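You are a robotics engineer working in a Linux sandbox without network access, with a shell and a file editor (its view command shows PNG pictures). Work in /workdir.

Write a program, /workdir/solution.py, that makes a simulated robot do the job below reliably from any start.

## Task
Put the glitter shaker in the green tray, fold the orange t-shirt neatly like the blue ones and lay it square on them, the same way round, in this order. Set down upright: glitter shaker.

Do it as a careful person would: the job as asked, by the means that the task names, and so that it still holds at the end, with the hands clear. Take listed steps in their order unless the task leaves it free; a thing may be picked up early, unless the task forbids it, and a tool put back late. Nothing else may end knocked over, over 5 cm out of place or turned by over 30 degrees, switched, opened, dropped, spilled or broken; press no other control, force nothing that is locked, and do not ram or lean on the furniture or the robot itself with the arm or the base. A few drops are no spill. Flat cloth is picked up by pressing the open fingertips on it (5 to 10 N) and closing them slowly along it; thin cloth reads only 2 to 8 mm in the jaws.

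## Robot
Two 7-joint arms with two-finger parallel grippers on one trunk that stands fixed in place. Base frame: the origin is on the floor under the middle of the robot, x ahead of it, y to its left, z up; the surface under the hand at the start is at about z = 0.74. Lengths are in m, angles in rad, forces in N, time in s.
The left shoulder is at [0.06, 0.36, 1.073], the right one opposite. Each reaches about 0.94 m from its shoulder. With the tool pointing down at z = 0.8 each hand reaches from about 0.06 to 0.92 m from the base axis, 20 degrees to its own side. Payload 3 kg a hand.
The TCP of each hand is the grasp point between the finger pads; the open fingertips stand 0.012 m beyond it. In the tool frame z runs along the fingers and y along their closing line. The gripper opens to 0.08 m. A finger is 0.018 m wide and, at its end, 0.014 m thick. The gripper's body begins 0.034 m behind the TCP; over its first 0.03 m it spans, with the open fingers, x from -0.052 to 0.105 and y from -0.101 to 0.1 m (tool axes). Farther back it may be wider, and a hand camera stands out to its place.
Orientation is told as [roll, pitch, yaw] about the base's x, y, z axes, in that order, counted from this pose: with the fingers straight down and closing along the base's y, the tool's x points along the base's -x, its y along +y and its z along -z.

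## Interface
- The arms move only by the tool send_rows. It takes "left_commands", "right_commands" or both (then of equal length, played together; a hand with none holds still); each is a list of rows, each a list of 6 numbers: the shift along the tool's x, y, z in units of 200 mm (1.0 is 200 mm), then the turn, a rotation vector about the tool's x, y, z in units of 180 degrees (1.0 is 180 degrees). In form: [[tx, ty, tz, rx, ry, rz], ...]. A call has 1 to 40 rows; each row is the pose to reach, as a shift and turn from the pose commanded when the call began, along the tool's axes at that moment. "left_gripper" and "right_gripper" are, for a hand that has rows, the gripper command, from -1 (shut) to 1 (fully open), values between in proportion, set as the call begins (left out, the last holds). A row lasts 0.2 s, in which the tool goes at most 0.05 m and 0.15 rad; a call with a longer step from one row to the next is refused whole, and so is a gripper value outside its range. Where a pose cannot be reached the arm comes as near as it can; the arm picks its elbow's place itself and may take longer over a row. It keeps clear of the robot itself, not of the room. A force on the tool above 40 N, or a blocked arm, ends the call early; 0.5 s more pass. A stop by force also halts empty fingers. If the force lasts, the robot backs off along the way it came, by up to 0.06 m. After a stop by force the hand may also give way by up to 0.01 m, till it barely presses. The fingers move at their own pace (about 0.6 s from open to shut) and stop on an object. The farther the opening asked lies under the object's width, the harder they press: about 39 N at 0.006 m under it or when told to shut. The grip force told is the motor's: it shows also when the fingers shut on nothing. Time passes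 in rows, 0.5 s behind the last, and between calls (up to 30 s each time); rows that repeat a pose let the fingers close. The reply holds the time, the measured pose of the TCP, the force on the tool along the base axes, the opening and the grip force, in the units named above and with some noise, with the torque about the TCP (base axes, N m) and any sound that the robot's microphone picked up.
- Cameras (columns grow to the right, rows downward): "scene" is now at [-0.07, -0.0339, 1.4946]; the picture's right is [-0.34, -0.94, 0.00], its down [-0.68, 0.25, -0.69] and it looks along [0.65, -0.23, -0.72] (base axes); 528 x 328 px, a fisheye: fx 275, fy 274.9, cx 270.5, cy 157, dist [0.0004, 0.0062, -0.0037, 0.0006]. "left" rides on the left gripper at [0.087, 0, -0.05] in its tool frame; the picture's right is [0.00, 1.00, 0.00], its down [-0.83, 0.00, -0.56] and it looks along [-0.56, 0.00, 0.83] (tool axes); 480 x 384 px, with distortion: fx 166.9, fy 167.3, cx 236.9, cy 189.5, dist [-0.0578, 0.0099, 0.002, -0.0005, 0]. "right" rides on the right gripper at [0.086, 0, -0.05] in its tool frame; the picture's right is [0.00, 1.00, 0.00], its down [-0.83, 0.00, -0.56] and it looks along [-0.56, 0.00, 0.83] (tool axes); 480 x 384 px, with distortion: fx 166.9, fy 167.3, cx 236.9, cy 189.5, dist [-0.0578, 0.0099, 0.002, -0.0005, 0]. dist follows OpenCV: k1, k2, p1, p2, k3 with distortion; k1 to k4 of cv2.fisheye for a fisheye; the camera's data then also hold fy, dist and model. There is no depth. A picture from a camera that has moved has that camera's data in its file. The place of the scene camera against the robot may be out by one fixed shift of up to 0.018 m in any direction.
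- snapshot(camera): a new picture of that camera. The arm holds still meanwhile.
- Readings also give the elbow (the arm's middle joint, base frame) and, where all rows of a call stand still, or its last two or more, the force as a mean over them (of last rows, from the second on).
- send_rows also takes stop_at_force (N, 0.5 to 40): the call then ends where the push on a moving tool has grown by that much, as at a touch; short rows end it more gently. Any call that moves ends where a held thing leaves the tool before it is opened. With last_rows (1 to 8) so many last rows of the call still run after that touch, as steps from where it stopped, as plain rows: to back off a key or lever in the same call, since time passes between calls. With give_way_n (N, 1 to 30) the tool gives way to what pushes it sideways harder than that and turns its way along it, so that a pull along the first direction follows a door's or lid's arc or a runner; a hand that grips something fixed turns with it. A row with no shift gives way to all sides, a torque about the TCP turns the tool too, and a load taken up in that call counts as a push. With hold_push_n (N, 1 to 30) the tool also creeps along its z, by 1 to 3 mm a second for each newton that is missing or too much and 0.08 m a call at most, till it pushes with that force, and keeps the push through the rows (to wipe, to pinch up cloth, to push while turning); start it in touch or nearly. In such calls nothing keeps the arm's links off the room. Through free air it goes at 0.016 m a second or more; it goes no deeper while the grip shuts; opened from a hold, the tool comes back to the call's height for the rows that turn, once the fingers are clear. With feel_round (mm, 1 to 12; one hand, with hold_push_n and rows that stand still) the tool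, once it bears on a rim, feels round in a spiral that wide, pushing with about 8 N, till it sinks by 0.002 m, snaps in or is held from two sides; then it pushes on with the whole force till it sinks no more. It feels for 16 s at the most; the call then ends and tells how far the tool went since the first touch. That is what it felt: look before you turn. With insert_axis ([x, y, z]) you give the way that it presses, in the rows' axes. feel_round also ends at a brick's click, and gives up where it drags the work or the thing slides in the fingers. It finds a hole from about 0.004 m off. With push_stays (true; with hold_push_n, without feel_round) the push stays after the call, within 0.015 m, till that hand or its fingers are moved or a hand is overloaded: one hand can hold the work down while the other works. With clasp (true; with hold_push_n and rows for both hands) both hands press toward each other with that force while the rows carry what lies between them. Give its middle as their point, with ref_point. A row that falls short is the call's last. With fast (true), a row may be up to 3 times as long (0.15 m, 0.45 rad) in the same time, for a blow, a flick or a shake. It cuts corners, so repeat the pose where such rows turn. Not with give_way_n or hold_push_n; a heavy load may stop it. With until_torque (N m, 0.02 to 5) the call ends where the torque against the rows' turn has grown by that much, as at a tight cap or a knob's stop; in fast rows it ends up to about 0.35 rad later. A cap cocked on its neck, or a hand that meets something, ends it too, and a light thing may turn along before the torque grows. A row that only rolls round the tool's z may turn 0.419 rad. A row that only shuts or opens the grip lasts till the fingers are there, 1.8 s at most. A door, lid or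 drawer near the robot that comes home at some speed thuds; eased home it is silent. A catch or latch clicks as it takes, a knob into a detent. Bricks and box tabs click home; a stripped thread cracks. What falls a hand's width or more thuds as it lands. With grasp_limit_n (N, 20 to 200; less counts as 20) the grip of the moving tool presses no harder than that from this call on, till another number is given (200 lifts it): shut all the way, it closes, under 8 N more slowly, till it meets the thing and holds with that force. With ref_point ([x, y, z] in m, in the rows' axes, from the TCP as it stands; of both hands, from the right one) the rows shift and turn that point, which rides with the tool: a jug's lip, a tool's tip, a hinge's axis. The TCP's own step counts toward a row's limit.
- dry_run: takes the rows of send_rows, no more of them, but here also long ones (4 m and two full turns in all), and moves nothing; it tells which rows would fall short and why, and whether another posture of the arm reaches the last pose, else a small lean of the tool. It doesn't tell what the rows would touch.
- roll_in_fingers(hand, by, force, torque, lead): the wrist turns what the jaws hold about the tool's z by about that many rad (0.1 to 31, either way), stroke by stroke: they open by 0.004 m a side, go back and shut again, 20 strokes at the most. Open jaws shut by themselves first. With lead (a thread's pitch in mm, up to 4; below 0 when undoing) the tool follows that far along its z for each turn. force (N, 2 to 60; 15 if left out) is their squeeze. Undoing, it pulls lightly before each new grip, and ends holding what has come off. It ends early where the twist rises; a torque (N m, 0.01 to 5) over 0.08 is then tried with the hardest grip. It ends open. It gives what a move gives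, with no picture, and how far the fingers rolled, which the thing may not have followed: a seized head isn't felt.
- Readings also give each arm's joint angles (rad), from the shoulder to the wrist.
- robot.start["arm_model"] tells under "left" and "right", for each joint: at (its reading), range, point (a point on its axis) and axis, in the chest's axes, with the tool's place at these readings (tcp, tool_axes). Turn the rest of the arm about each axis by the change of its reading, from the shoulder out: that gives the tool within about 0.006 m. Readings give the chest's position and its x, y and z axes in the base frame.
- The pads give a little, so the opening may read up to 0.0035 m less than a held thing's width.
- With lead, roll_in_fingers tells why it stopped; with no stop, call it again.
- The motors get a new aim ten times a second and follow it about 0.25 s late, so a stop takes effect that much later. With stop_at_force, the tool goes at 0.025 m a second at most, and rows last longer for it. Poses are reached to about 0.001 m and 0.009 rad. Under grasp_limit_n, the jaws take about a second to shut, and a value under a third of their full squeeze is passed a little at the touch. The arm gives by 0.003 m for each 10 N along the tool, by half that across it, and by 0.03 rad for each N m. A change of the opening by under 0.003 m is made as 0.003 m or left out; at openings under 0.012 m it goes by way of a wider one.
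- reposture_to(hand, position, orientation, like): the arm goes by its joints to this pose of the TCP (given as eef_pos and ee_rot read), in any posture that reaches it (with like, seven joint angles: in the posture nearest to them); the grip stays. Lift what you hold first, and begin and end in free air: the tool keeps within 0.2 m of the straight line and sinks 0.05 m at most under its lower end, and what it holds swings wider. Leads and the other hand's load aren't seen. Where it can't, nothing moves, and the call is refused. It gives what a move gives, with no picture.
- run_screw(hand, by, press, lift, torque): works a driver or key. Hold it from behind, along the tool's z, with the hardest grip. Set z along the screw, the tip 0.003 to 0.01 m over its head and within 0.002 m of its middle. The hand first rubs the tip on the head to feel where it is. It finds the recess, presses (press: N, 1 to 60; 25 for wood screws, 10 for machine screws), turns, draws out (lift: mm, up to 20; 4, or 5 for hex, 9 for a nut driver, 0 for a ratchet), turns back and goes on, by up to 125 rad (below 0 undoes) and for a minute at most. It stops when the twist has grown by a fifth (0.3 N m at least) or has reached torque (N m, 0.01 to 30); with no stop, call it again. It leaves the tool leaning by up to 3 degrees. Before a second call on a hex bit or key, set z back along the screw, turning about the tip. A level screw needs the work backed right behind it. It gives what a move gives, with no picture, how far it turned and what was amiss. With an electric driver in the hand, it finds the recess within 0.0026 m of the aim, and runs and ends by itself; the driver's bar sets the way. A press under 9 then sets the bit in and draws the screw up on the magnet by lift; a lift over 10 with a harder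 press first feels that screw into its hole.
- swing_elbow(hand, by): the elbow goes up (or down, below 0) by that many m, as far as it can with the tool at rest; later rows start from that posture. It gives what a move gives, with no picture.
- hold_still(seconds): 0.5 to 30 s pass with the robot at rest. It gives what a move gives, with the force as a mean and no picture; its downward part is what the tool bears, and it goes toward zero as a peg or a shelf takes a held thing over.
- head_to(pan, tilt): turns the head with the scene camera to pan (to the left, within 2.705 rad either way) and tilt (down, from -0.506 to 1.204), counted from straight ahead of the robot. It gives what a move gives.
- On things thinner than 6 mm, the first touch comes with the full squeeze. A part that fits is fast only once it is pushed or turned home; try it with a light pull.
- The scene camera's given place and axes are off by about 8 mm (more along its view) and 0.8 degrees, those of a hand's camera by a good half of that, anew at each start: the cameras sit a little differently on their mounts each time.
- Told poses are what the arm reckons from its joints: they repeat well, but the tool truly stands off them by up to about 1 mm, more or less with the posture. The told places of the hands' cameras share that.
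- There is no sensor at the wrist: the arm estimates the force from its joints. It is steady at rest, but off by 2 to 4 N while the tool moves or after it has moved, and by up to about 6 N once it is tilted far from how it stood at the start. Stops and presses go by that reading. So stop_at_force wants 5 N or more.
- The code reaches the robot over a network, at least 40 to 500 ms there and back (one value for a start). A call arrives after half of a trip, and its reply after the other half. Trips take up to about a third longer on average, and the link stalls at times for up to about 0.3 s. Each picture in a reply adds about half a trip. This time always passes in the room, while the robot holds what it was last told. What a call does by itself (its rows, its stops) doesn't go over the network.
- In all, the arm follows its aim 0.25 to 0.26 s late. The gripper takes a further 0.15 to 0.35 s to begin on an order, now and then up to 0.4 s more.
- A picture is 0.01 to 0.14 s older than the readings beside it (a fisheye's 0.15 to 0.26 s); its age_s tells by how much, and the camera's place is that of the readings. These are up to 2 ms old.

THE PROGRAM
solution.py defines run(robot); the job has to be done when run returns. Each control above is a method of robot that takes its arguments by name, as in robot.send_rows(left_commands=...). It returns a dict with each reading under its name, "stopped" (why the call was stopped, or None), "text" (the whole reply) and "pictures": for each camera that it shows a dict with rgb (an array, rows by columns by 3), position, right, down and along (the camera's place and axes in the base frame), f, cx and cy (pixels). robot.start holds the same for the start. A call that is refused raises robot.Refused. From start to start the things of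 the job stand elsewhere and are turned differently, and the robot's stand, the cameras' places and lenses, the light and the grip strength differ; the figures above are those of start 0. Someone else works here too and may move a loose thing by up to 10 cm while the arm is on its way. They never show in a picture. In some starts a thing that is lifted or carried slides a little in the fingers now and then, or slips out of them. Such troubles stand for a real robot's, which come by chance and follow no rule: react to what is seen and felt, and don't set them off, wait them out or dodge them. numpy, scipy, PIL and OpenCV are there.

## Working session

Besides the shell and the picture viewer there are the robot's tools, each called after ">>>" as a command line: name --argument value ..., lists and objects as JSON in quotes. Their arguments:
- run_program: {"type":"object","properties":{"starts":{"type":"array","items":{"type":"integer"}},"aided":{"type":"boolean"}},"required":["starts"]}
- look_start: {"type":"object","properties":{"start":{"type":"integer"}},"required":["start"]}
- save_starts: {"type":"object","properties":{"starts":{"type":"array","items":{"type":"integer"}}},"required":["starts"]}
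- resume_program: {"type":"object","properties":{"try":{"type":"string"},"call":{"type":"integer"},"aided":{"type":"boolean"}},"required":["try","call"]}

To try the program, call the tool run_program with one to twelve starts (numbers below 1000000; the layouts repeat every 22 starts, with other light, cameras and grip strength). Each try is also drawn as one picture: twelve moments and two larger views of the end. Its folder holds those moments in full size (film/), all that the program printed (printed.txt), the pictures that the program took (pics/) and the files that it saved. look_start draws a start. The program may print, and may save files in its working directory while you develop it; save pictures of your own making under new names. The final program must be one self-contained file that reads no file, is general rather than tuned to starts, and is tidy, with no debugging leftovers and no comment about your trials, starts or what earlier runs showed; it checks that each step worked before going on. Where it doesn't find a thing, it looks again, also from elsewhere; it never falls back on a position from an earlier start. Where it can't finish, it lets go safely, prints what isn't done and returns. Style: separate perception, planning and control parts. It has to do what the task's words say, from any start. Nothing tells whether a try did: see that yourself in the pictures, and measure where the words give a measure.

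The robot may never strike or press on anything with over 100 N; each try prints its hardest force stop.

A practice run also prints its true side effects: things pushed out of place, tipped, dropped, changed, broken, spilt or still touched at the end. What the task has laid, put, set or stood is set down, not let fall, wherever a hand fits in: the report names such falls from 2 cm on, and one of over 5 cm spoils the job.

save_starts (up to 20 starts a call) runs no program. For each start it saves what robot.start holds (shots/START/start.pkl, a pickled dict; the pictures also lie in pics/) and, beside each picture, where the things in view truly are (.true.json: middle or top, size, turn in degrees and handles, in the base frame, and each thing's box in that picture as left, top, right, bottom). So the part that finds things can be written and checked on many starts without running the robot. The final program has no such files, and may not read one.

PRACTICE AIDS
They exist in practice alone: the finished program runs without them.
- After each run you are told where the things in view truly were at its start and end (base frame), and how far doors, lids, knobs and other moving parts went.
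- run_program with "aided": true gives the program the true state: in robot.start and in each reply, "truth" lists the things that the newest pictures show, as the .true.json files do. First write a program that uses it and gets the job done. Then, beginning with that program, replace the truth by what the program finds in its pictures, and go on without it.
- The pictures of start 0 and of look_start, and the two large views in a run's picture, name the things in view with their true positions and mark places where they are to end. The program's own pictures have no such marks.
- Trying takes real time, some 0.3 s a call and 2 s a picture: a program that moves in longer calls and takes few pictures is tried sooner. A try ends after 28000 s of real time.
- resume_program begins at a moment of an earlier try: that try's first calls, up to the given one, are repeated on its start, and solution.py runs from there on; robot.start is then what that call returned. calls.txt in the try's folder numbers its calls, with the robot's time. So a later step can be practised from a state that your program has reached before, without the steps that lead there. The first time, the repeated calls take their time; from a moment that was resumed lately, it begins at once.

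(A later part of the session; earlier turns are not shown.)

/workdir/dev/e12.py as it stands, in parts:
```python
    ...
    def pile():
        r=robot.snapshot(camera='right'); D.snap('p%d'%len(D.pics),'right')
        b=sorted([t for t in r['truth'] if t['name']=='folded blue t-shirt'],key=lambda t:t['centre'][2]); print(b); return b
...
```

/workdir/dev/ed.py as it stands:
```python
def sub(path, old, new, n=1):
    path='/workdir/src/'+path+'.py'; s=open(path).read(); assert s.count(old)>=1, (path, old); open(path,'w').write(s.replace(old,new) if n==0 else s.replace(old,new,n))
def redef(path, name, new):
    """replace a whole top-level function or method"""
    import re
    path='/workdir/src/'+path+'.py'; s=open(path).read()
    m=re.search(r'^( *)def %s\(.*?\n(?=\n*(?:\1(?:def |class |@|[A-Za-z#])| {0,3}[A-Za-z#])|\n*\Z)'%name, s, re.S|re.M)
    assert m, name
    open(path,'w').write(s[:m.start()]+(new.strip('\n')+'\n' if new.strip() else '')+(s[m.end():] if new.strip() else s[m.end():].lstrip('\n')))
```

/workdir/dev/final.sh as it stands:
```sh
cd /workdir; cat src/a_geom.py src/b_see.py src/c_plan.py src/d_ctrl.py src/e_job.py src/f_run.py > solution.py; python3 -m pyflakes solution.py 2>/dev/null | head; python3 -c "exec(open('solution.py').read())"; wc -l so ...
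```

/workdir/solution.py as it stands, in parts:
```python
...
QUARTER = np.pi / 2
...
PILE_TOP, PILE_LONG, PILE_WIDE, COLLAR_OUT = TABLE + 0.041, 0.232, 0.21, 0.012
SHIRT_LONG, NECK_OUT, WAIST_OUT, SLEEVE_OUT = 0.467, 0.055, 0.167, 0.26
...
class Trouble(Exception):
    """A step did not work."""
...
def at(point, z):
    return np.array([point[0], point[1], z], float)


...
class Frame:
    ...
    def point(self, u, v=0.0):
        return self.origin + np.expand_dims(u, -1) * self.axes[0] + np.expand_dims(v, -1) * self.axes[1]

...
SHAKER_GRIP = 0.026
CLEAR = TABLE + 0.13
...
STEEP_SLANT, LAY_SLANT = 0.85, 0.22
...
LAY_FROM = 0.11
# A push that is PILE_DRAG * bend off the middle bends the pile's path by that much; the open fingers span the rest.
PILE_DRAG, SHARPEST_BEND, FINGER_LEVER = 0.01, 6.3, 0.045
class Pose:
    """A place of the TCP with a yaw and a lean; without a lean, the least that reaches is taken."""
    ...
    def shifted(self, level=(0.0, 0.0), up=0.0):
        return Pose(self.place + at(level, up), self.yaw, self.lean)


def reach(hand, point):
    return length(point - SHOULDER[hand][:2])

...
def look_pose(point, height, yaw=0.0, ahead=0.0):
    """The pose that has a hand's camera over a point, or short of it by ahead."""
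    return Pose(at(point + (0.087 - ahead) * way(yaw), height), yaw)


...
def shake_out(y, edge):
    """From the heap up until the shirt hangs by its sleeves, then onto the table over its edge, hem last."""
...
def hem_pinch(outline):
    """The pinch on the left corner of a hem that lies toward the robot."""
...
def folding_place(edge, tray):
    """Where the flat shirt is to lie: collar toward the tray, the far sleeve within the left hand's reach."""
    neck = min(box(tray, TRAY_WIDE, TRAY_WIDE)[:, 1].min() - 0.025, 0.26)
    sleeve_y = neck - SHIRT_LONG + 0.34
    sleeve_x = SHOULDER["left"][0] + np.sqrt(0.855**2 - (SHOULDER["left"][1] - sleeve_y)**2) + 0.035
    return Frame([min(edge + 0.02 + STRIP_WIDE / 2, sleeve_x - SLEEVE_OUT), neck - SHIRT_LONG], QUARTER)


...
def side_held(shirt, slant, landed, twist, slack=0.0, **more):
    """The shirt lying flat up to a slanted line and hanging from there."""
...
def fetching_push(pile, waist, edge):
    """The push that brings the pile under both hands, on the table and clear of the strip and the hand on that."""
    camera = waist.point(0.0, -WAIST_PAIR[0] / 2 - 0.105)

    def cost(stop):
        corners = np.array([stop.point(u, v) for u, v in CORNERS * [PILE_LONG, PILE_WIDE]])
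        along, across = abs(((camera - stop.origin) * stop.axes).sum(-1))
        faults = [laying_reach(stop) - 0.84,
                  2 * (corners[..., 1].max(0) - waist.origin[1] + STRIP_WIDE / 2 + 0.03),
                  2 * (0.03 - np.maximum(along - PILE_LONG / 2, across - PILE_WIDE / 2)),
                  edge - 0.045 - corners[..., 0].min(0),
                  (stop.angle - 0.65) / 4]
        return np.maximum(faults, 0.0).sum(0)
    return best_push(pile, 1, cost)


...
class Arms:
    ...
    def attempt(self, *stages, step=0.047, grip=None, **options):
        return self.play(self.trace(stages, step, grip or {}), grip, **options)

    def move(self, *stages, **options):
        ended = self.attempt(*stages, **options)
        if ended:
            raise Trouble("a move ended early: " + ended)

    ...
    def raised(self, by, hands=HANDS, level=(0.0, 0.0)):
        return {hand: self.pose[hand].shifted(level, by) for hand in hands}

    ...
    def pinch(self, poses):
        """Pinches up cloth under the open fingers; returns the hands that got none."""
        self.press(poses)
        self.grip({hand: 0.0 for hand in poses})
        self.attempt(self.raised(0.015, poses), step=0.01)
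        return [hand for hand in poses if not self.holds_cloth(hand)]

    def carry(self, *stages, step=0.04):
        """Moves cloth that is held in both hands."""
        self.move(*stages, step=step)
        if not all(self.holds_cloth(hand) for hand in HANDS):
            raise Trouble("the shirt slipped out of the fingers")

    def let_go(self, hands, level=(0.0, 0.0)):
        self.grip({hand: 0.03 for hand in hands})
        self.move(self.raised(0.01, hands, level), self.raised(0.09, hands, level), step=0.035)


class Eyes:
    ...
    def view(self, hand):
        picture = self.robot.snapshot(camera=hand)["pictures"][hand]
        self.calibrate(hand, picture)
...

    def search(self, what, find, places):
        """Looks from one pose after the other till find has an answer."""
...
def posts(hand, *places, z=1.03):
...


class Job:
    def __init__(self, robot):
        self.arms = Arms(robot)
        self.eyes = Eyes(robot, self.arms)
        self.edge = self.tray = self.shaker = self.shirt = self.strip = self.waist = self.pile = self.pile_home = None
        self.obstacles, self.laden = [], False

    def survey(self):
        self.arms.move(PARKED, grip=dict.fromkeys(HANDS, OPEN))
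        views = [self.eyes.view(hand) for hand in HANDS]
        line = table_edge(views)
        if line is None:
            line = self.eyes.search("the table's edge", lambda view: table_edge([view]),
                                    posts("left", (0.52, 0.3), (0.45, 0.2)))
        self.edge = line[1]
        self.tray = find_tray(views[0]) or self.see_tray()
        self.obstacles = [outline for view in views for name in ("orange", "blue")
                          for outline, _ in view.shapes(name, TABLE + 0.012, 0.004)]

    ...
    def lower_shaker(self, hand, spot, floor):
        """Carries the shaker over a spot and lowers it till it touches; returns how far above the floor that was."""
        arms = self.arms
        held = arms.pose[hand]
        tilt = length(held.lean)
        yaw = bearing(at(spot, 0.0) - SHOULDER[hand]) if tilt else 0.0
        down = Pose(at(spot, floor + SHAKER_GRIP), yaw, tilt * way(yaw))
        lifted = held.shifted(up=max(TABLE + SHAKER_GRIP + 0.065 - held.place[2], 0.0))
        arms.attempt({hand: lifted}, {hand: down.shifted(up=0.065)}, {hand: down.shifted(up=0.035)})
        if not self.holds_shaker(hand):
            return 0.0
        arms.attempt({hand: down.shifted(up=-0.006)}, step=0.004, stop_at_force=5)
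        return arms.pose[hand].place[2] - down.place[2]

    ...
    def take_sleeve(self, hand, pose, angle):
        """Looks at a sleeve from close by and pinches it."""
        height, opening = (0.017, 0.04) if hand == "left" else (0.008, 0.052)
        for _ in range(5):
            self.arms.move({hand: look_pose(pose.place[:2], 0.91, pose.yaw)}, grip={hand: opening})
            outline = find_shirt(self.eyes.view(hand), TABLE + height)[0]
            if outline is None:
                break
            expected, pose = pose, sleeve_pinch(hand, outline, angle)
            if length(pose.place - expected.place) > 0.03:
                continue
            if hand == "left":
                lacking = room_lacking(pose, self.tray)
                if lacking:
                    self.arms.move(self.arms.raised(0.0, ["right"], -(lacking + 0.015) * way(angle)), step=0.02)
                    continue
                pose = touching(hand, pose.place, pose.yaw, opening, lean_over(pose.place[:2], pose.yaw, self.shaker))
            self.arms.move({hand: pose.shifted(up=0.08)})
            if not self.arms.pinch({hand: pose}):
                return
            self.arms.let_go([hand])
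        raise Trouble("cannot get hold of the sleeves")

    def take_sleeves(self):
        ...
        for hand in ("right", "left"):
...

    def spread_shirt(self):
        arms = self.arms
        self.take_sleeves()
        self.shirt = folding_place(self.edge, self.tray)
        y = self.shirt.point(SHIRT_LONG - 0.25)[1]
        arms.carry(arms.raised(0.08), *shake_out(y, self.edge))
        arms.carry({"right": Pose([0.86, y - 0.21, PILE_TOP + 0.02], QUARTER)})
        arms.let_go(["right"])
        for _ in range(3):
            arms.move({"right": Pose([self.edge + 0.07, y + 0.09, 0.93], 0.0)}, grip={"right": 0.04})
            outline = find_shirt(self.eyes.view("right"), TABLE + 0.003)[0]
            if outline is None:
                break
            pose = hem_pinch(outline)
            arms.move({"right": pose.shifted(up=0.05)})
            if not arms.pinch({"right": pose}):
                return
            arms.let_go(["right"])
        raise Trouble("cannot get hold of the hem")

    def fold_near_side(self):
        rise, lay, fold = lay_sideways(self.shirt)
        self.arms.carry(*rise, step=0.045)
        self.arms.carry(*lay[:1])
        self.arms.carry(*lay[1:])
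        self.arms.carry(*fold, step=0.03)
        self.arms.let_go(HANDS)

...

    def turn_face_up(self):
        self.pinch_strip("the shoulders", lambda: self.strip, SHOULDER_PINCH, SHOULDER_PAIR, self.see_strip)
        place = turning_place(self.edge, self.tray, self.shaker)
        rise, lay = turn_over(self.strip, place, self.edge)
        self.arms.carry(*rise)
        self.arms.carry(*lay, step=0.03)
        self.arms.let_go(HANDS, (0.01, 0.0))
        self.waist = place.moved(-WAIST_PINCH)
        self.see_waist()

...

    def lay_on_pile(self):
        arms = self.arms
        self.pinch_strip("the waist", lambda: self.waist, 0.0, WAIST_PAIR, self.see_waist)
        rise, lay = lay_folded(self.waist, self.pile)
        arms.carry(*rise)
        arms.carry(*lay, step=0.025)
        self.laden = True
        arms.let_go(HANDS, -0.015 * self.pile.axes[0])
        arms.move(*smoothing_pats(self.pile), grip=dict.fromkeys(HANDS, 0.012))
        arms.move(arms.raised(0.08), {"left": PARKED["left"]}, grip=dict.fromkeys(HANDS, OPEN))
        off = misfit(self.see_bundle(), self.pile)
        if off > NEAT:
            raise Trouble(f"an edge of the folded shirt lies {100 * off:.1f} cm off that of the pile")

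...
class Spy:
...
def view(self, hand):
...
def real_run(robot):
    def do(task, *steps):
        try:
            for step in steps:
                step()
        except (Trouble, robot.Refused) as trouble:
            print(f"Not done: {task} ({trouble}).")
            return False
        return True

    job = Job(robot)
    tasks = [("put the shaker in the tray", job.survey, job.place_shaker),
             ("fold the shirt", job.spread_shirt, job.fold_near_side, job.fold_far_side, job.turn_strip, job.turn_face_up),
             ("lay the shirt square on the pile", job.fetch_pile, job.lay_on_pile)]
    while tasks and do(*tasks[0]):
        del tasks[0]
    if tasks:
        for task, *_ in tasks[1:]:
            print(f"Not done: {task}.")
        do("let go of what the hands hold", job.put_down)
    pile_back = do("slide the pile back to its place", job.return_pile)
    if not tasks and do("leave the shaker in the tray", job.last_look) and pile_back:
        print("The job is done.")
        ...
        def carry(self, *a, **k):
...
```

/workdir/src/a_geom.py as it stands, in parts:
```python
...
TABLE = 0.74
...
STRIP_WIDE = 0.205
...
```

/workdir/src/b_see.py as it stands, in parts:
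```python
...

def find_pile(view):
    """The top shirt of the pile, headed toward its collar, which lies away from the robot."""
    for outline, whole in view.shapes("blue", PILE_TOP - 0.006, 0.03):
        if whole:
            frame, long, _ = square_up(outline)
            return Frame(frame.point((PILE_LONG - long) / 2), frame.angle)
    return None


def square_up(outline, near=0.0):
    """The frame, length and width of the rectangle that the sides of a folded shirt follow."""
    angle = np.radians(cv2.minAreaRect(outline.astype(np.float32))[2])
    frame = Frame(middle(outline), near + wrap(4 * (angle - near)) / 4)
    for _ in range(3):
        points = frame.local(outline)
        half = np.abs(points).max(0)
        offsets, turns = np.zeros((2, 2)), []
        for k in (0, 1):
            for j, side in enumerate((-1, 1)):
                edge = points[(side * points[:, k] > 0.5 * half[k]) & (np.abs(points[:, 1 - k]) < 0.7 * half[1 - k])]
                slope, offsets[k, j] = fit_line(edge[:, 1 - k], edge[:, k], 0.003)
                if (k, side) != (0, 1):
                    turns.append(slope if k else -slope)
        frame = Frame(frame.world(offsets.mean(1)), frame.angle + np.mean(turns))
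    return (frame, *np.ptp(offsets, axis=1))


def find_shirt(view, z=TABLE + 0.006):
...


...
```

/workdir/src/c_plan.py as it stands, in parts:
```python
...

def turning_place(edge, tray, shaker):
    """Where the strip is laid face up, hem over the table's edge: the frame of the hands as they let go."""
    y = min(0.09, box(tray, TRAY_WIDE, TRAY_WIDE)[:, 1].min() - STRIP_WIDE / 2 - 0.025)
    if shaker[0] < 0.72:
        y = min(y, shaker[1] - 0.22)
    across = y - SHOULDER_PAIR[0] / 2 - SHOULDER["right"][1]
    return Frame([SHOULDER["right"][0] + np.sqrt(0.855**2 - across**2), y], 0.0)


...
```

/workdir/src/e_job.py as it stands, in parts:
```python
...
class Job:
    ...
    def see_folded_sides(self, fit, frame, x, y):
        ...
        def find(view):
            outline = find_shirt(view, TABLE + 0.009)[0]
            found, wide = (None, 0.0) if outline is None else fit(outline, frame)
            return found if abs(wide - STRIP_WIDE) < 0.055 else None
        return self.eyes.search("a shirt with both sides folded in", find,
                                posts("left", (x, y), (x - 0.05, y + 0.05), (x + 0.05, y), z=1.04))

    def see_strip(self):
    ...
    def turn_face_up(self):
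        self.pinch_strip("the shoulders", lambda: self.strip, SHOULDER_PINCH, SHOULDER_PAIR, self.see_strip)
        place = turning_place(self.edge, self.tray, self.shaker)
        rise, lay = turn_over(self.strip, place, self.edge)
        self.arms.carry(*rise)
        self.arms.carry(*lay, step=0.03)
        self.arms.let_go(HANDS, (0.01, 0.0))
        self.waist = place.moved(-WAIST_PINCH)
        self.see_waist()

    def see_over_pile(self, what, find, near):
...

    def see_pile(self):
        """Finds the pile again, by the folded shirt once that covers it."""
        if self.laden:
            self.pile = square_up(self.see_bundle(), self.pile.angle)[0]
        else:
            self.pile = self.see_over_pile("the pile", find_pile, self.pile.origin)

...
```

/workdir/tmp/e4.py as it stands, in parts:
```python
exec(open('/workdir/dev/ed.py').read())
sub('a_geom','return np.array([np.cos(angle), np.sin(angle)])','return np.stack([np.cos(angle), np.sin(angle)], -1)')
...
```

```bash
cd /workdir; cat > tmp/e5.py <<'EOF'
exec(open('/workdir/dev/ed.py').read())
sub('b_see','''def find_pile(view):
    """The top shirt of the pile, headed toward its collar, which lies away from the robot."""''','''def find_pile(view, near=0.0):
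    """The top shirt of the pile, headed toward its collar, which points roughly along near."""''')
sub('b_see','frame, long, _ = square_up(outline)','frame, long, _ = square_up(outline, near)')
sub('b_see','def square_up(outline, near=0.0):','def square_up(outline, near):')
sub('e_job','''self.pile = self.see_over_pile("the pile", find_pile, self.pile.origin)''','''self.pile = self.see_over_pile("the pile", lambda view: find_pile(view, self.pile.angle), self.pile.origin)''')
sub('c_plan','def turning_place(edge, tray, shaker):','def turning_place(tray, shaker):')
sub('e_job','turning_place(self.edge, self.tray, self.shaker)','turning_place(self.tray, self.shaker)')
sub('e_job','''            outline = find_shirt(view, TABLE + 0.009)[0]
            found, wide = (None, 0.0) if outline is None else fit(outline, frame)
            return found if abs(wide - STRIP_WIDE) < 0.055 else None
''','''            outline = find_shirt(view, TABLE + 0.009)[0]
            if outline is None:
                return None
            found, wide = fit(outline, frame)
            return found if abs(wide - STRIP_WIDE) < 0.055 else None
''')
EOF
python3 tmp/e5.py; awk 'length>120 {print FILENAME": "FNR": "$0}' src/[a-f]_*.py; python3 -m pycodestyle --version; python3 -m pyflakes --version
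```

```text
src/b_see.py: 154:     return np.where(seen[:, :cuts[0]].all(1), side - (beside + before + rim) / 2 - 4 * np.maximum(tint - 0.05, 0.0), -1.0)
src/c_plan.py: 200:     """From the first lay up into a hang that lets the collar fall open, then down across the table and over a crease."""
src/c_plan.py: 207:     lay = [side_held(shirt, LAY_SLANT, -0.27, 1.0, 0.03, step=0.02, hold=2), side_held(shirt, LAY_SLANT, -0.23, 1.0, 0.015),
src/c_plan.py: 208:            side_held(shirt, LAY_SLANT, -0.07, 1.0), side_held(shirt, 0.13, 0.03, 0.5), side_held(shirt, 0.0, 0.105, 0.0),
src/e_job.py: 343:         arms.attempt({hand: pose.shifted(up=max(CLEAR + 0.08 - pose.place[2], 0.0)) for hand, pose in arms.pose.items()})
src/f_run.py: 15:              ("fold the shirt", job.spread_shirt, job.fold_near_side, job.fold_far_side, job.turn_strip, job.turn_face_up),
python3.13: No module named pycodestyle
python3.13: No module named pyflakes
```

```bash
cd /workdir; cat > tmp/e6.py <<'EOF'
exec(open('/workdir/dev/ed.py').read())
sub('b_see','''    return np.where(seen[:, :cuts[0]].all(1), side - (beside + before + rim) / 2 - 4 * np.maximum(tint - 0.05, 0.0), -1.0)''','''    likeness = side - (beside + before + rim) / 2 - 4 * np.maximum(tint - 0.05, 0.0)
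    return np.where(seen[:, :cuts[0]].all(1), likeness, -1.0)''')
sub('c_plan','''"""From the first lay up into a hang that lets the collar fall open, then down across the table and over a crease."""''','''"""Up into a hang that lets the collar fall open, then down across the table and over a crease."""''')
sub('c_plan','''    lay = [side_held(shirt, LAY_SLANT, -0.27, 1.0, 0.03, step=0.02, hold=2), side_held(shirt, LAY_SLANT, -0.23, 1.0, 0.015),
           side_held(shirt, LAY_SLANT, -0.07, 1.0), side_held(shirt, 0.13, 0.03, 0.5), side_held(shirt, 0.0, 0.105, 0.0),
           dict(flat, step=0.03)]''','''    lay = [side_held(shirt, LAY_SLANT, -0.27, 1.0, 0.03, step=0.02, hold=2),
           side_held(shirt, LAY_SLANT, -0.23, 1.0, 0.015), side_held(shirt, LAY_SLANT, -0.07, 1.0),
           side_held(shirt, 0.13, 0.03, 0.5), side_held(shirt, 0.0, 0.105, 0.0), dict(flat, step=0.03)]''')
sub('e_job','''        arms.attempt({hand: pose.shifted(up=max(CLEAR + 0.08 - pose.place[2], 0.0)) for hand, pose in arms.pose.items()})''','''        arms.attempt({hand: pose.at_least(CLEAR + 0.08) for hand, pose in arms.pose.items()})''')
sub('c_plan','''        return Pose(self.place + at(level, up), self.yaw, self.lean)
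''','''        return Pose(self.place + at(level, up), self.yaw, self.lean)

    def at_least(self, z):
        return self.shifted(up=max(z - self.place[2], 0.0))
''')
sub('e_job','''        lifted = held.shifted(up=max(TABLE + SHAKER_GRIP + 0.065 - held.place[2], 0.0))
''','''        lifted = held.at_least(TABLE + SHAKER_GRIP + 0.065)
''')
sub('f_run','''job.fold_far_side, job.turn_strip, job.turn_face_up),
             ("lay the shirt square on the pile", job.fetch_pile, job.lay_on_pile)]''','''job.fold_far_side),
             ("lay the shirt square on the pile", job.turn_strip, job.turn_face_up, job.fetch_pile, job.lay_on_pile)]''')
sub('f_run','("fold the shirt",','("fold the shirt\'s sides in",')
sub('f_run','("lay the shirt square on the pile",','("halve it onto the pile",')
sub('e_job','''            self.arms.move({hand: look_pose(pose.place[:2], 0.91, pose.yaw)}, grip={hand: opening})
            outline = find_shirt(self.eyes.view(hand), TABLE + height)[0]
            if outline is None:
                break
''','''            places = [(hand, look_pose(pose.place[:2], z, pose.yaw)) for z in (0.91, 1.03)]
            outline = self.eyes.search("a sleeve", lambda view: find_shirt(view, TABLE + height)[0], places)
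''')
sub('e_job','''            self.arms.move({hand: pose.shifted(up=0.08)})
''','''            self.arms.move({hand: pose.shifted(up=0.08)}, grip={hand: opening})
''')
redef('e_job','spread_shirt','''
    def take_hem(self, y):
        places = posts("right", (self.edge + 0.07, y + 0.09), (self.edge + 0.12, y + 0.03), z=0.93)
        for _ in range(3):
            pose = hem_pinch(self.eyes.search("the hem", lambda view: find_shirt(view, TABLE + 0.003)[0], places))
            self.arms.move({"right": pose.shifted(up=0.05)}, grip={"right": 0.04})
            if not self.arms.pinch({"right": pose}):
                return
            self.arms.let_go(["right"])
        raise Trouble("cannot get hold of the hem")

    def spread_shirt(self):
        """Shakes the shirt out by its sleeves, and ends holding it by one sleeve and the hem corner below that."""
        arms = self.arms
        self.take_sleeves()
        self.shirt = folding_place(self.edge, self.tray)
        y = self.shirt.point(SHIRT_LONG - 0.25)[1]
        arms.carry(arms.raised(0.08), *shake_out(y, self.edge))
        arms.carry({"right": Pose([0.86, y - 0.21, PILE_TOP + 0.02], QUARTER)})
        arms.let_go(["right"])
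        self.take_hem(y)
''')
sub('e_job','''    def fold_near_side(self):
''','''    def fold_near_side(self):
        """Lays the shirt face down across the table and folds the held side in."""
''')
sub('e_job','''    def turn_face_up(self):
''','''    def turn_face_up(self):
        """Hangs the strip from its shoulders and lays it out the other way up, collar away from the robot."""
''')
sub('e_job','''    def lay_on_pile(self):
''','''    def lay_on_pile(self):
        """Lifts the strip at its waist, so that it hangs folded in half, and lays it on the pile."""
''')
sub('e_job','''    def survey(self):
''','''    def survey(self):
        """Finds the table's edge, the tray and the cloth that the fingers have to keep off."""
''')
sub('e_job','''class Job:
''','''class Job:
    """The steps of the job, with what has been seen of the things so far."""

''')
sub('c_plan','''    """The push that brings the pile under both hands, on the table and clear of the strip and the hand on that."""''','''    """The push that brings the pile under both hands: on the table, clear of the strip and of the hand there."""''')
sub('c_plan','''# A push that is PILE_DRAG * bend off the middle bends the pile's path by that much; the open fingers span the rest.''','''
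# To bend the pile's path, the push has to act PILE_DRAG * bend off its middle; the open fingers give some of that.''')
EOF
python3 tmp/e6.py; bash dev/final.sh; awk 'length>120 {print FNR": "$0}' solution.py; python3 - <<'EOF'
import ast,re
s=open('/workdir/solution.py').read(); t=ast.parse(s)
names=[n.name for n in ast.walk(t) if isinstance(n,(ast.FunctionDef,ast.ClassDef))]+[x.id for n in t.body if isinstance(n,ast.Assign) for tg in n.targets for x in ast.walk(tg) if isinstance(x,ast.Name)]
print('unused',[n for n in names if len(re.findall(r'\b%s\b'%n,s))<2])
for f in ast.walk(t):
    if isinstance(f,ast.FunctionDef):
        used={x.id for x in ast.walk(f) if isinstance(x,ast.Name) and isinstance(x.ctx,ast.Load)}
        st={x.id for x in ast.walk(f) if isinstance(x,ast.Name) and isinstance(x.ctx,ast.Store)}|{a.arg for a in f.args.args}
        u=st-used-{'_','self'}
        if u: print(f.name,u)
print([i+1 for i,l in enumerate(s.split('\n')) if re.match(r'(def|class|# ---)',l) and (s.split('\n')[i-1] or s.split('\n')[i-2]) and not s.split('\n')[i-2].startswith('# ---')])
EOF
sed -n '/^def run/,$p' solution.py
```

```text
1316 solution.py
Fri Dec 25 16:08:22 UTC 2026
unused []
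[398, 792]
def run(robot):
    def do(task, *steps):
        try:
            for step in steps:
                step()
        except (Trouble, robot.Refused) as trouble:
            print(f"Not done: {task} ({trouble}).")
            return False
        return True

    job = Job(robot)
    tasks = [("put the shaker in the tray", job.survey, job.place_shaker),
             ("fold the shirt's sides in", job.spread_shirt, job.fold_near_side, job.fold_far_side),
             ("halve it onto the pile", job.turn_strip, job.turn_face_up, job.fetch_pile, job.lay_on_pile)]
    while tasks and do(*tasks[0]):
        del tasks[0]
    if tasks:
        for task, *_ in tasks[1:]:
            print(f"Not done: {task}.")
        do("let go of what the hands hold", job.put_down)
    pile_back = do("slide the pile back to its place", job.return_pile)
    if not tasks and do("leave the shaker in the tray", job.last_look) and pile_back:
        print("The job is done.")
```

```bash
cd /workdir; ls; wc -l solution.py src/*; cat dev/final.sh
```

```text
dev
pics
runs
shots
solution.py
src
src_044
src_055
src_063
start0
tmp
  1316 solution.py
   131 src/a_geom.py
   265 src/b_see.py
   394 src/c_plan.py
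   152 src/d_ctrl.py
   349 src/e_job.py
    25 src/f_run.py
    83 src/z_dev.py
  2715 total
cd /workdir; cat src/a_geom.py src/b_see.py src/c_plan.py src/d_ctrl.py src/e_job.py src/f_run.py > solution.py; python3 -m pyflakes solution.py 2>/dev/null | head; python3 -c "exec(open('solution.py').read())"; wc -l solution.py; date
```

```bash
cd /workdir; sed -n 1,420p solution.py
```

```text
"""Put the glitter shaker in the green tray, then fold the orange t-shirt onto the blue ones.

The shirt is shaken out by its sleeves and laid face down across the table, and both sides are
folded in. The strip is turned face up, lifted at its waist, and so folded in half as it is laid
on the pile. The pile is slid within reach of both hands for that and slid back afterwards.
"""
from contextlib import suppress

import cv2
import numpy as np
from scipy.optimize import least_squares
from scipy.spatial.transform import Rotation

HANDS = ("left", "right")
QUARTER = np.pi / 2
CORNERS = np.array([[0.5, 0.5], [-0.5, 0.5], [-0.5, -0.5], [0.5, -0.5]])
TABLE = 0.74
SHAKER_HEIGHT, SHAKER_RADIUS = 0.052, 0.019
TRAY_FLOOR, TRAY_RIM, TRAY_WIDE = TABLE + 0.004, TABLE + 0.025, 0.11
PILE_TOP, PILE_LONG, PILE_WIDE, COLLAR_OUT = TABLE + 0.041, 0.232, 0.21, 0.012
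SHIRT_LONG, NECK_OUT, WAIST_OUT, SLEEVE_OUT = 0.467, 0.055, 0.167, 0.26
STRIP_WIDE = 0.205
NEAT = 0.025


class Trouble(Exception):
    """A step did not work."""


# ---------------------------------------------------------------- geometry

def at(point, z):
    return np.array([point[0], point[1], z], float)


def way(angle):
    return np.stack([np.cos(angle), np.sin(angle)], -1)


def bearing(vector):
    return float(np.arctan2(vector[1], vector[0]))


def length(vector):
    return np.linalg.norm(vector, axis=-1)


def wrap(angle):
    return (angle + np.pi) % (2 * np.pi) - np.pi


class Frame:
    """A place and a heading on the table, or an array of such: u runs along the heading, v to its left."""

    def __init__(self, origin, angle):
        self.origin, self.angle = np.array(origin, float)[..., :2], angle
        self.axes = np.array([way(angle), way(angle + QUARTER)])

    def point(self, u, v=0.0):
        return self.origin + np.expand_dims(u, -1) * self.axes[0] + np.expand_dims(v, -1) * self.axes[1]

    def world(self, points):
        return self.origin + np.asarray(points, float) @ self.axes

    def local(self, points):
        return (np.asarray(points, float) - self.origin) @ self.axes.T

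    def moved(self, u=0.0, v=0.0, turn=0.0):
        return Frame(self.point(u, v), self.angle + turn)


def resample(polygon, spacing=0.002):
    closed = np.vstack([polygon, polygon[:1]])
    run = np.r_[0, np.cumsum(np.linalg.norm(np.diff(closed, axis=0), axis=1))]
    marks = np.arange(0, run[-1], spacing)
    return np.stack([np.interp(marks, run, closed[:, k]) for k in (0, 1)], 1)


def box(frame, long, wide):
    return resample(frame.world(CORNERS * [long, wide]), 0.01)


def area(polygon):
    return cv2.contourArea(polygon.astype(np.float32))


def middle(polygon):
    m = cv2.moments((polygon * 1000).astype(np.float32))
    return np.array([m["m10"], m["m01"]]) / m["m00"] / 1000


def main_axis(polygon, near):
    """The direction in which a shape is longest, the way round that lies closer to near."""
    m = cv2.moments((polygon * 1000).astype(np.float32))
    angle = 0.5 * np.arctan2(2 * m["mu11"], m["mu20"] - m["mu02"])
    return near + wrap(2 * (angle - near)) / 2


def gap(point, polygon):
    """Distance from a point to a shape, below zero inside it."""
    return -cv2.pointPolygonTest(polygon.astype(np.float32), (float(point[0]), float(point[1])), True)


def tip(polygon, angle, depth=0.003):
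    """The point of a shape that lies farthest in a direction."""
    if not len(polygon):
        raise Trouble("a corner is not where it should be")
    out = polygon @ way(angle)
    return polygon[out > out.max() - depth].mean(0)


def fit_line(x, y, tolerance):
    """Slope and offset of the line that most of the points follow."""
    if len(x) < 10:
        raise Trouble("an edge is not where it should be")
    return least_squares(lambda p: p[0] * x + p[1] - y, [0.0, np.median(y)], loss="cauchy", f_scale=tolerance).x


# Tool axes with the fingers straight down and closing along the base's y.
DOWN = np.diag([-1.0, 1.0, -1.0])


def attitude(yaw, lean=(0.0, 0.0)):
    """Fingers down, turned by yaw, then leant so that their tips point along the level vector lean."""
    turn = Rotation.from_rotvec([lean[1], -lean[0], 0.0]) * Rotation.from_rotvec([0.0, 0.0, yaw])
    return turn.as_matrix() @ DOWN


def tool_axes(reading, hand):
    return Rotation.from_euler("xyz", reading[hand + "_ee_rot"]).as_matrix() @ DOWN


# ---------------------------------------------------------------- perception

# The middle between the open finger pads, in the axes of a hand camera that sits true on its mount.
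PADS_MIDDLE = np.array([0.0, 0.0422, 0.0937])
PADS_APART = 0.092


class View:
    """One picture of a hand camera, with shapes read off it as outlines on a level plane."""

    def __init__(self, picture, shift=(0.0, 0.0, 0.0)):
        self.rgb = picture["rgb"]
        self.axes = np.array([picture[k] for k in ("right", "down", "along")], float)
        self.shift = np.array(shift, float)
        self.eye = np.array(picture["position"], float) + self.shift @ self.axes
        self.lens = np.array([[picture["f"], 0, picture["cx"]], [0, picture["fy"], picture["cy"]], [0, 0, 1.0]])
        self.dist = np.array(picture["dist"], float)
        rows, columns = self.rgb.shape[:2]
        self.pixels = np.stack(np.meshgrid(np.arange(columns), np.arange(rows)), -1).astype(float)
        self.pad_row = int(self.image_of([PADS_MIDDLE - self.shift])[0, 1]) - 25
        self.colour = self.balanced()

    def image_of(self, seen):
        points = np.asarray(seen, float).reshape(-1, 1, 3)
        return cv2.projectPoints(points, np.zeros(3), np.zeros(3), self.lens, self.dist)[0].reshape(-1, 2)

    def project(self, points):
        return self.image_of((np.asarray(points, float) - self.eye) @ self.axes.T)

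    def sights(self, pixels):
        flat = cv2.undistortPoints(np.asarray(pixels, float).reshape(-1, 1, 2), self.lens, self.dist).reshape(-1, 2)
        return np.c_[flat, np.ones(len(flat))]

    def on_plane(self, pixels, z):
        rays = self.sights(pixels) @ self.axes
        return self.eye[:2] + rays[:, :2] * ((z - self.eye[2]) / np.minimum(rays[:, 2], -1e-3))[:, None]

    def balanced(self):
        """The picture in units of the table top's colour, which is the brightest wide grey in it."""
        image = cv2.GaussianBlur(self.rgb.astype(np.float32), (0, 0), 0.7)
        sample = image[:self.pad_row:3, ::3].reshape(-1, 3)
        grey = sample[np.ptp(sample, axis=1) < 0.3 * sample.max(1)]
        if len(grey) < 50:
            return image / image.mean()
        light = grey.sum(1)
        return image / np.median(grey[light >= np.percentile(light, 70)], axis=0)

    def score(self, name):
        """Above zero where a pixel has the named colour."""
        r, g, b = np.moveaxis(self.colour, -1, 0)
        total = r + g + b + 0.1
        if name == "orange":
            return np.minimum((r - b) / total - 0.16, (r - g) / total - 0.10)
        if name == "blue":
            return np.minimum((b - r) / total - 0.11, (b - g) / total - 0.04)
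        return np.minimum((g - r) / total - 0.17, (g - b) / total - 0.10)

    def shapes(self, name, z, least):
        """Outlines of the patches of a colour, largest first, each with whether it is seen whole."""
        score = cv2.resize(self.score(name)[:self.pad_row], None, fx=2, fy=2, interpolation=cv2.INTER_LINEAR)
        mask = cv2.morphologyEx((score > 0).astype(np.uint8), cv2.MORPH_OPEN, np.ones((5, 5), np.uint8))
        found = []
        for contour in cv2.findContours(mask, cv2.RETR_EXTERNAL, cv2.CHAIN_APPROX_NONE)[0]:
            contour = contour.reshape(-1, 2)
            outline = self.on_plane(contour / 2.0 - 0.25, z)
            if len(contour) > 12 and np.abs(outline).max() < 2.5 and area(outline) > least:
                whole = contour.min() > 1 and (contour.max(0) < np.array(mask.shape[::-1]) - 2).all()
                found.append((resample(outline), bool(whole)))
        return sorted(found, key=lambda shape: -area(shape[0]))

    def sample(self, points):
        pixels = self.project(points.reshape(-1, 3)).reshape(*points.shape[:-1], 2).astype(np.float32)
        values = cv2.remap(self.colour, pixels[..., 0], pixels[..., 1], cv2.INTER_LINEAR)
        seen = (pixels > 0).all(-1) & (pixels[..., 0] < self.rgb.shape[1] - 1) & (pixels[..., 1] < self.pad_row)
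        return values, seen


def camera_shift(picture):
    """How far a hand camera sits off its told place, from where it shows the open finger pads."""
    view = View(picture)
    light = cv2.GaussianBlur(view.rgb.max(2).astype(np.float32), (0, 0), 0.8)
    across = np.array([PADS_APART / 2, 0.0, 0.0])
    pads = []
    for u, v in view.image_of([PADS_MIDDLE - across, PADS_MIDDLE + across]).round().astype(int):
        patch = light[v - 40:v + 41, u - 36:u + 37]
        black = np.percentile(patch, 5)
        mask = (patch < black + max(10.0, 0.28 * (np.median(patch) - black))).astype(np.uint8)
        mask = cv2.morphologyEx(mask, cv2.MORPH_CLOSE, np.ones((3, 3), np.uint8))
        mask = cv2.morphologyEx(mask, cv2.MORPH_OPEN, cv2.getStructuringElement(cv2.MORPH_ELLIPSE, (7, 7)))
        count, _, stats, centres = cv2.connectedComponentsWithStats(mask)
        if count < 2:
            return None
        k = 1 + np.argmax(stats[1:, cv2.CC_STAT_AREA])
        if not 600 < stats[k, cv2.CC_STAT_AREA] < 1450 or stats[k, cv2.CC_STAT_HEIGHT] > 50:
            return None
        pads.append(centres[k] + [u - 36, v - 40])
    first, second = view.sights(pads)
    return PADS_MIDDLE - (first + second) / 2 * PADS_APART / (second[0] - first[0])


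def table_edge(views):
    """The table's near edge as x = slope * y + offset: where the dark floor ends."""
    found = []
    xs = np.arange(0.40, 0.72, 0.002)
    for view in views:
        ys = view.eye[1] + np.arange(-0.25, 0.25, 0.01)
        grid = np.stack([*np.meshgrid(xs, ys), np.full((len(ys), len(xs)), TABLE)], -1)
        values, seen = view.sample(grid)
        light = values.min(-1)
        for y, row, known in zip(ys, light, seen):
            rise = np.where(known[8:] & known[:-8], np.log((row[8:] + 0.05) / (row[:-8] + 0.05)), 0.0)
            strong = np.flatnonzero(rise > 0.45)
            if len(strong):
                span = slice(strong[0], strong[0] + 14)
                found.append((y, xs[span][np.argmax(np.diff(row[span]))] + 0.001))
    if len(found) < 20:
        return None
    y, x = np.array(found).T
    return fit_line(y, x, 0.002)


def find_tray(view):
    for outline, whole in view.shapes("green", TRAY_RIM - 0.005, 0.006):
        centre, size, angle = cv2.minAreaRect(outline.astype(np.float32))
        if whole and 0.09 < min(size) and max(size) < 0.15:
            return Frame(centre, np.radians(angle))
    return None


def goldness(colours):
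    """From 0 to 1: how golden colours are; neither orange nor green counts."""
    r, g, b = np.moveaxis(colours, -1, 0)
    return np.clip(np.minimum(r - b, g - b - 0.7 * (r - g)) / (r + g + b + 0.1) / 0.12, 0.0, 1.0)


def shaker_likeness(view, feet, floor):
    """For each place, how much the picture is like a shaker standing there: gold side, plain lid, no gold around."""
    def ring(radius, angles, heights):
        return [(radius * np.cos(angle), radius * np.sin(angle), z) for angle in angles for z in heights]

    front, body = np.linspace(-1.2, 1.2, 7), np.linspace(0.003, 0.034, 5)
    parts = [ring(SHAKER_RADIUS, front, body), ring(SHAKER_RADIUS + 0.005, (-QUARTER, QUARTER), body),
             ring(SHAKER_RADIUS + 0.005, front, [0.0]), ring(SHAKER_RADIUS, front, [0.045]),
             ring(0.6 * SHAKER_RADIUS, np.arange(6), [SHAKER_HEIGHT])]
    facing = view.eye[:2] - feet
    facing = np.c_[facing / np.linalg.norm(facing, axis=1, keepdims=True), np.zeros(len(feet))]
    axes = np.stack([facing, np.cross([0.0, 0.0, 1.0], facing), np.broadcast_to([0.0, 0.0, 1.0], facing.shape)], 1)
    values, seen = view.sample(np.c_[feet, np.full(len(feet), floor)][:, None] + np.vstack(parts) @ axes)
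    cuts = np.cumsum([len(part) for part in parts])
    side, beside, before, rim, _ = (part.mean(1) for part in np.split(goldness(values), cuts[:-1], axis=1))
    lid = values[:, cuts[-2]:]
    tint = (np.ptp(lid, axis=-1) / (lid.sum(-1) + 0.1)).mean(1)
    likeness = side - (beside + before + rim) / 2 - 4 * np.maximum(tint - 0.05, 0.0)
    return np.where(seen[:, :cuts[0]].all(1), likeness, -1.0)


def find_shaker(view, edge, floor=TABLE):
    """The foot of the standing shaker."""
    pixels = np.argwhere(goldness(view.colour[:view.pad_row]) > 0.25)[:, ::-1]
    if len(pixels) < 4:
        return None
    spokes = view.on_plane(pixels, floor + 0.018) - view.eye[:2]
    feet = view.eye[:2] + spokes * (1 + SHAKER_RADIUS / np.linalg.norm(spokes, axis=1, keepdims=True))
    feet = np.unique((feet / 0.005).round(), axis=0) * 0.005
    feet = feet[(edge + 0.01 < feet[:, 0]) & (feet[:, 0] < edge + 0.5) & (-0.75 < feet[:, 1]) & (feet[:, 1] < 0.58)]
    shirts = [outline for name in ("blue", "orange") for outline, _ in view.shapes(name, TABLE + 0.02, 0.003)]
    feet = np.array([foot for foot in feet
                     if length(foot - view.eye[:2]) < 0.5 and all(gap(foot, shirt) > -0.01 for shirt in shirts)])
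    if not len(feet):
        return None
    steps = np.arange(-0.012, 0.0121, 0.001)
    feet = feet[np.argmax(shaker_likeness(view, feet, floor))] + np.stack(np.meshgrid(steps, steps), -1).reshape(-1, 2)
    likeness = shaker_likeness(view, feet, floor)
    return feet[likeness > 0.85 * likeness.max()].mean(0) if likeness.max() > 0.16 else None


def find_pile(view, near=0.0):
    """The top shirt of the pile, headed toward its collar, which points roughly along near."""
    for outline, whole in view.shapes("blue", PILE_TOP - 0.006, 0.03):
        if whole:
            frame, long, _ = square_up(outline, near)
            return Frame(frame.point((PILE_LONG - long) / 2), frame.angle)
    return None


def square_up(outline, near):
    """The frame, length and width of the rectangle that the sides of a folded shirt follow."""
    angle = np.radians(cv2.minAreaRect(outline.astype(np.float32))[2])
    frame = Frame(middle(outline), near + wrap(4 * (angle - near)) / 4)
    for _ in range(3):
        points = frame.local(outline)
        half = np.abs(points).max(0)
        offsets, turns = np.zeros((2, 2)), []
        for k in (0, 1):
            for j, side in enumerate((-1, 1)):
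                edge = points[(side * points[:, k] > 0.5 * half[k]) & (np.abs(points[:, 1 - k]) < 0.7 * half[1 - k])]
                slope, offsets[k, j] = fit_line(edge[:, 1 - k], edge[:, k], 0.003)
                if (k, side) != (0, 1):
                    turns.append(slope if k else -slope)
        frame = Frame(frame.world(offsets.mean(1)), frame.angle + np.mean(turns))
    return (frame, *np.ptp(offsets, axis=1))


def find_shirt(view, z=TABLE + 0.006):
    shapes = view.shapes("orange", z, 0.012)
    return shapes[0] if shapes else (None, False)


def long_side(points, side, first, last):
    """Slope and offset of one straight side of a shape that is given in a frame running along it."""
    edge = points[(side * points[:, 1] > 0.03) & (first < points[:, 0]) & (points[:, 0] < last)]
    return fit_line(edge[:, 0], edge[:, 1], 0.003)


def short_end(points):
    """Where a shape that is given in a frame running along it begins."""
    end = points[(np.abs(points[:, 1]) < 0.065) & (points[:, 0] < 0.15)]
    if len(end) < 10:
        raise Trouble("the collar is not where it should be")
    return np.median(end[:, 0])


def fit_half_folded(outline, frame):
    """The middle line of the shirt with its near side folded in, from the hem: by its far side and its collar."""
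    for _ in range(2):
        points = frame.local(outline)
        side = long_side(points, -1, 0.1, 0.24) @ [0.17, 1.0]
        waist = np.array([0.17, side + WAIST_OUT])
        neck = tip(points[points[:, 1] < waist[1]], -0.3) + [0.0, NECK_OUT]
        frame = Frame(frame.world(neck), frame.angle + bearing(neck - waist)).moved(-SHIRT_LONG)
    return frame


def fit_strip(outline, frame):
    """The frame and width of the shirt with both sides folded in: from the collar toward the hem."""
    for _ in range(3):
        points = frame.local(outline)
        left, right = (long_side(points, side, 0.05, 0.25) for side in (1, -1))
        slope, offset = (left + right) / 2
        frame = frame.moved(short_end(points), offset, np.arctan(slope))
    return frame, (left - right) @ [0.08, 1.0]


def fit_waist(outline, frame):
    """The frame moved sideways onto the middle of the strip that runs through it, and the strip's width there."""
    for _ in range(2):
        points = frame.local(outline)
        left, right = (long_side(points, side, -0.04, 0.09) for side in (1, -1))
        slope, offset = (left + right) / 2
        frame = frame.moved(0.0, offset, np.clip(np.arctan(slope) / 2, -0.04, 0.04))
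    return frame, left[1] - right[1]


def find_bundle(view):
    """The outline of the folded shirt on top of the pile."""
    outline, whole = find_shirt(view, PILE_TOP + 0.011)
    return outline if whole else None


def misfit(bundle, pile):
    """How far the worst edge of the folded shirt lies off that of the pile."""
    points = pile.local(bundle)
    half = np.array([PILE_LONG, PILE_WIDE]) / 2
    return np.abs(np.r_[points.max(0) - half - [COLLAR_OUT, 0.0], points.min(0) + half]).max()

# ---------------------------------------------------------------- planning

SHOULDER = {"left": np.array([0.06, 0.36, 1.073]), "right": np.array([0.06, -0.36, 1.073])}
WRIST_REACH, WRIST_BACK, WRIST_OFFSET = 0.705, 0.207, 0.088
UPRIGHT_REACH, FULL_REACH = 0.79, 0.925
OPEN = 0.08
SHAKER_GRIP = 0.026
CLEAR = TABLE + 0.13

# Places on the flat shirt: u from the hem toward the neck, v toward the side that is folded first.
SLEEVE_SPAN = 0.47
SIDE_HOLD = {"left": np.array([0.355, 0.256]), "right": np.array([0.012, 0.158])}
SIDE_YAW, HANG_YAW = {"left": 0.6, "right": QUARTER}, 1.6
STEEP_SLANT, LAY_SLANT = 0.85, 0.22
CREASE = {"left": STRIP_WIDE / 2, "right": 0.09}
NEAR_LOSS, FAR_LOSS = {"left": 0.045, "right": 0.03}, {"left": 0.045, "right": 0.04}

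# Places on the strip: u from the collar toward the hem.
STRIP_HEADING, TURN_PRESS = -0.70, 0.26
SHOULDER_PINCH, WAIST_PINCH = 0.022, 0.185
SHOULDER_PAIR, WAIST_PAIR = (0.16, 0.2), (0.095, 0.33)

# Places on the pile: u from its middle toward its collar.
```

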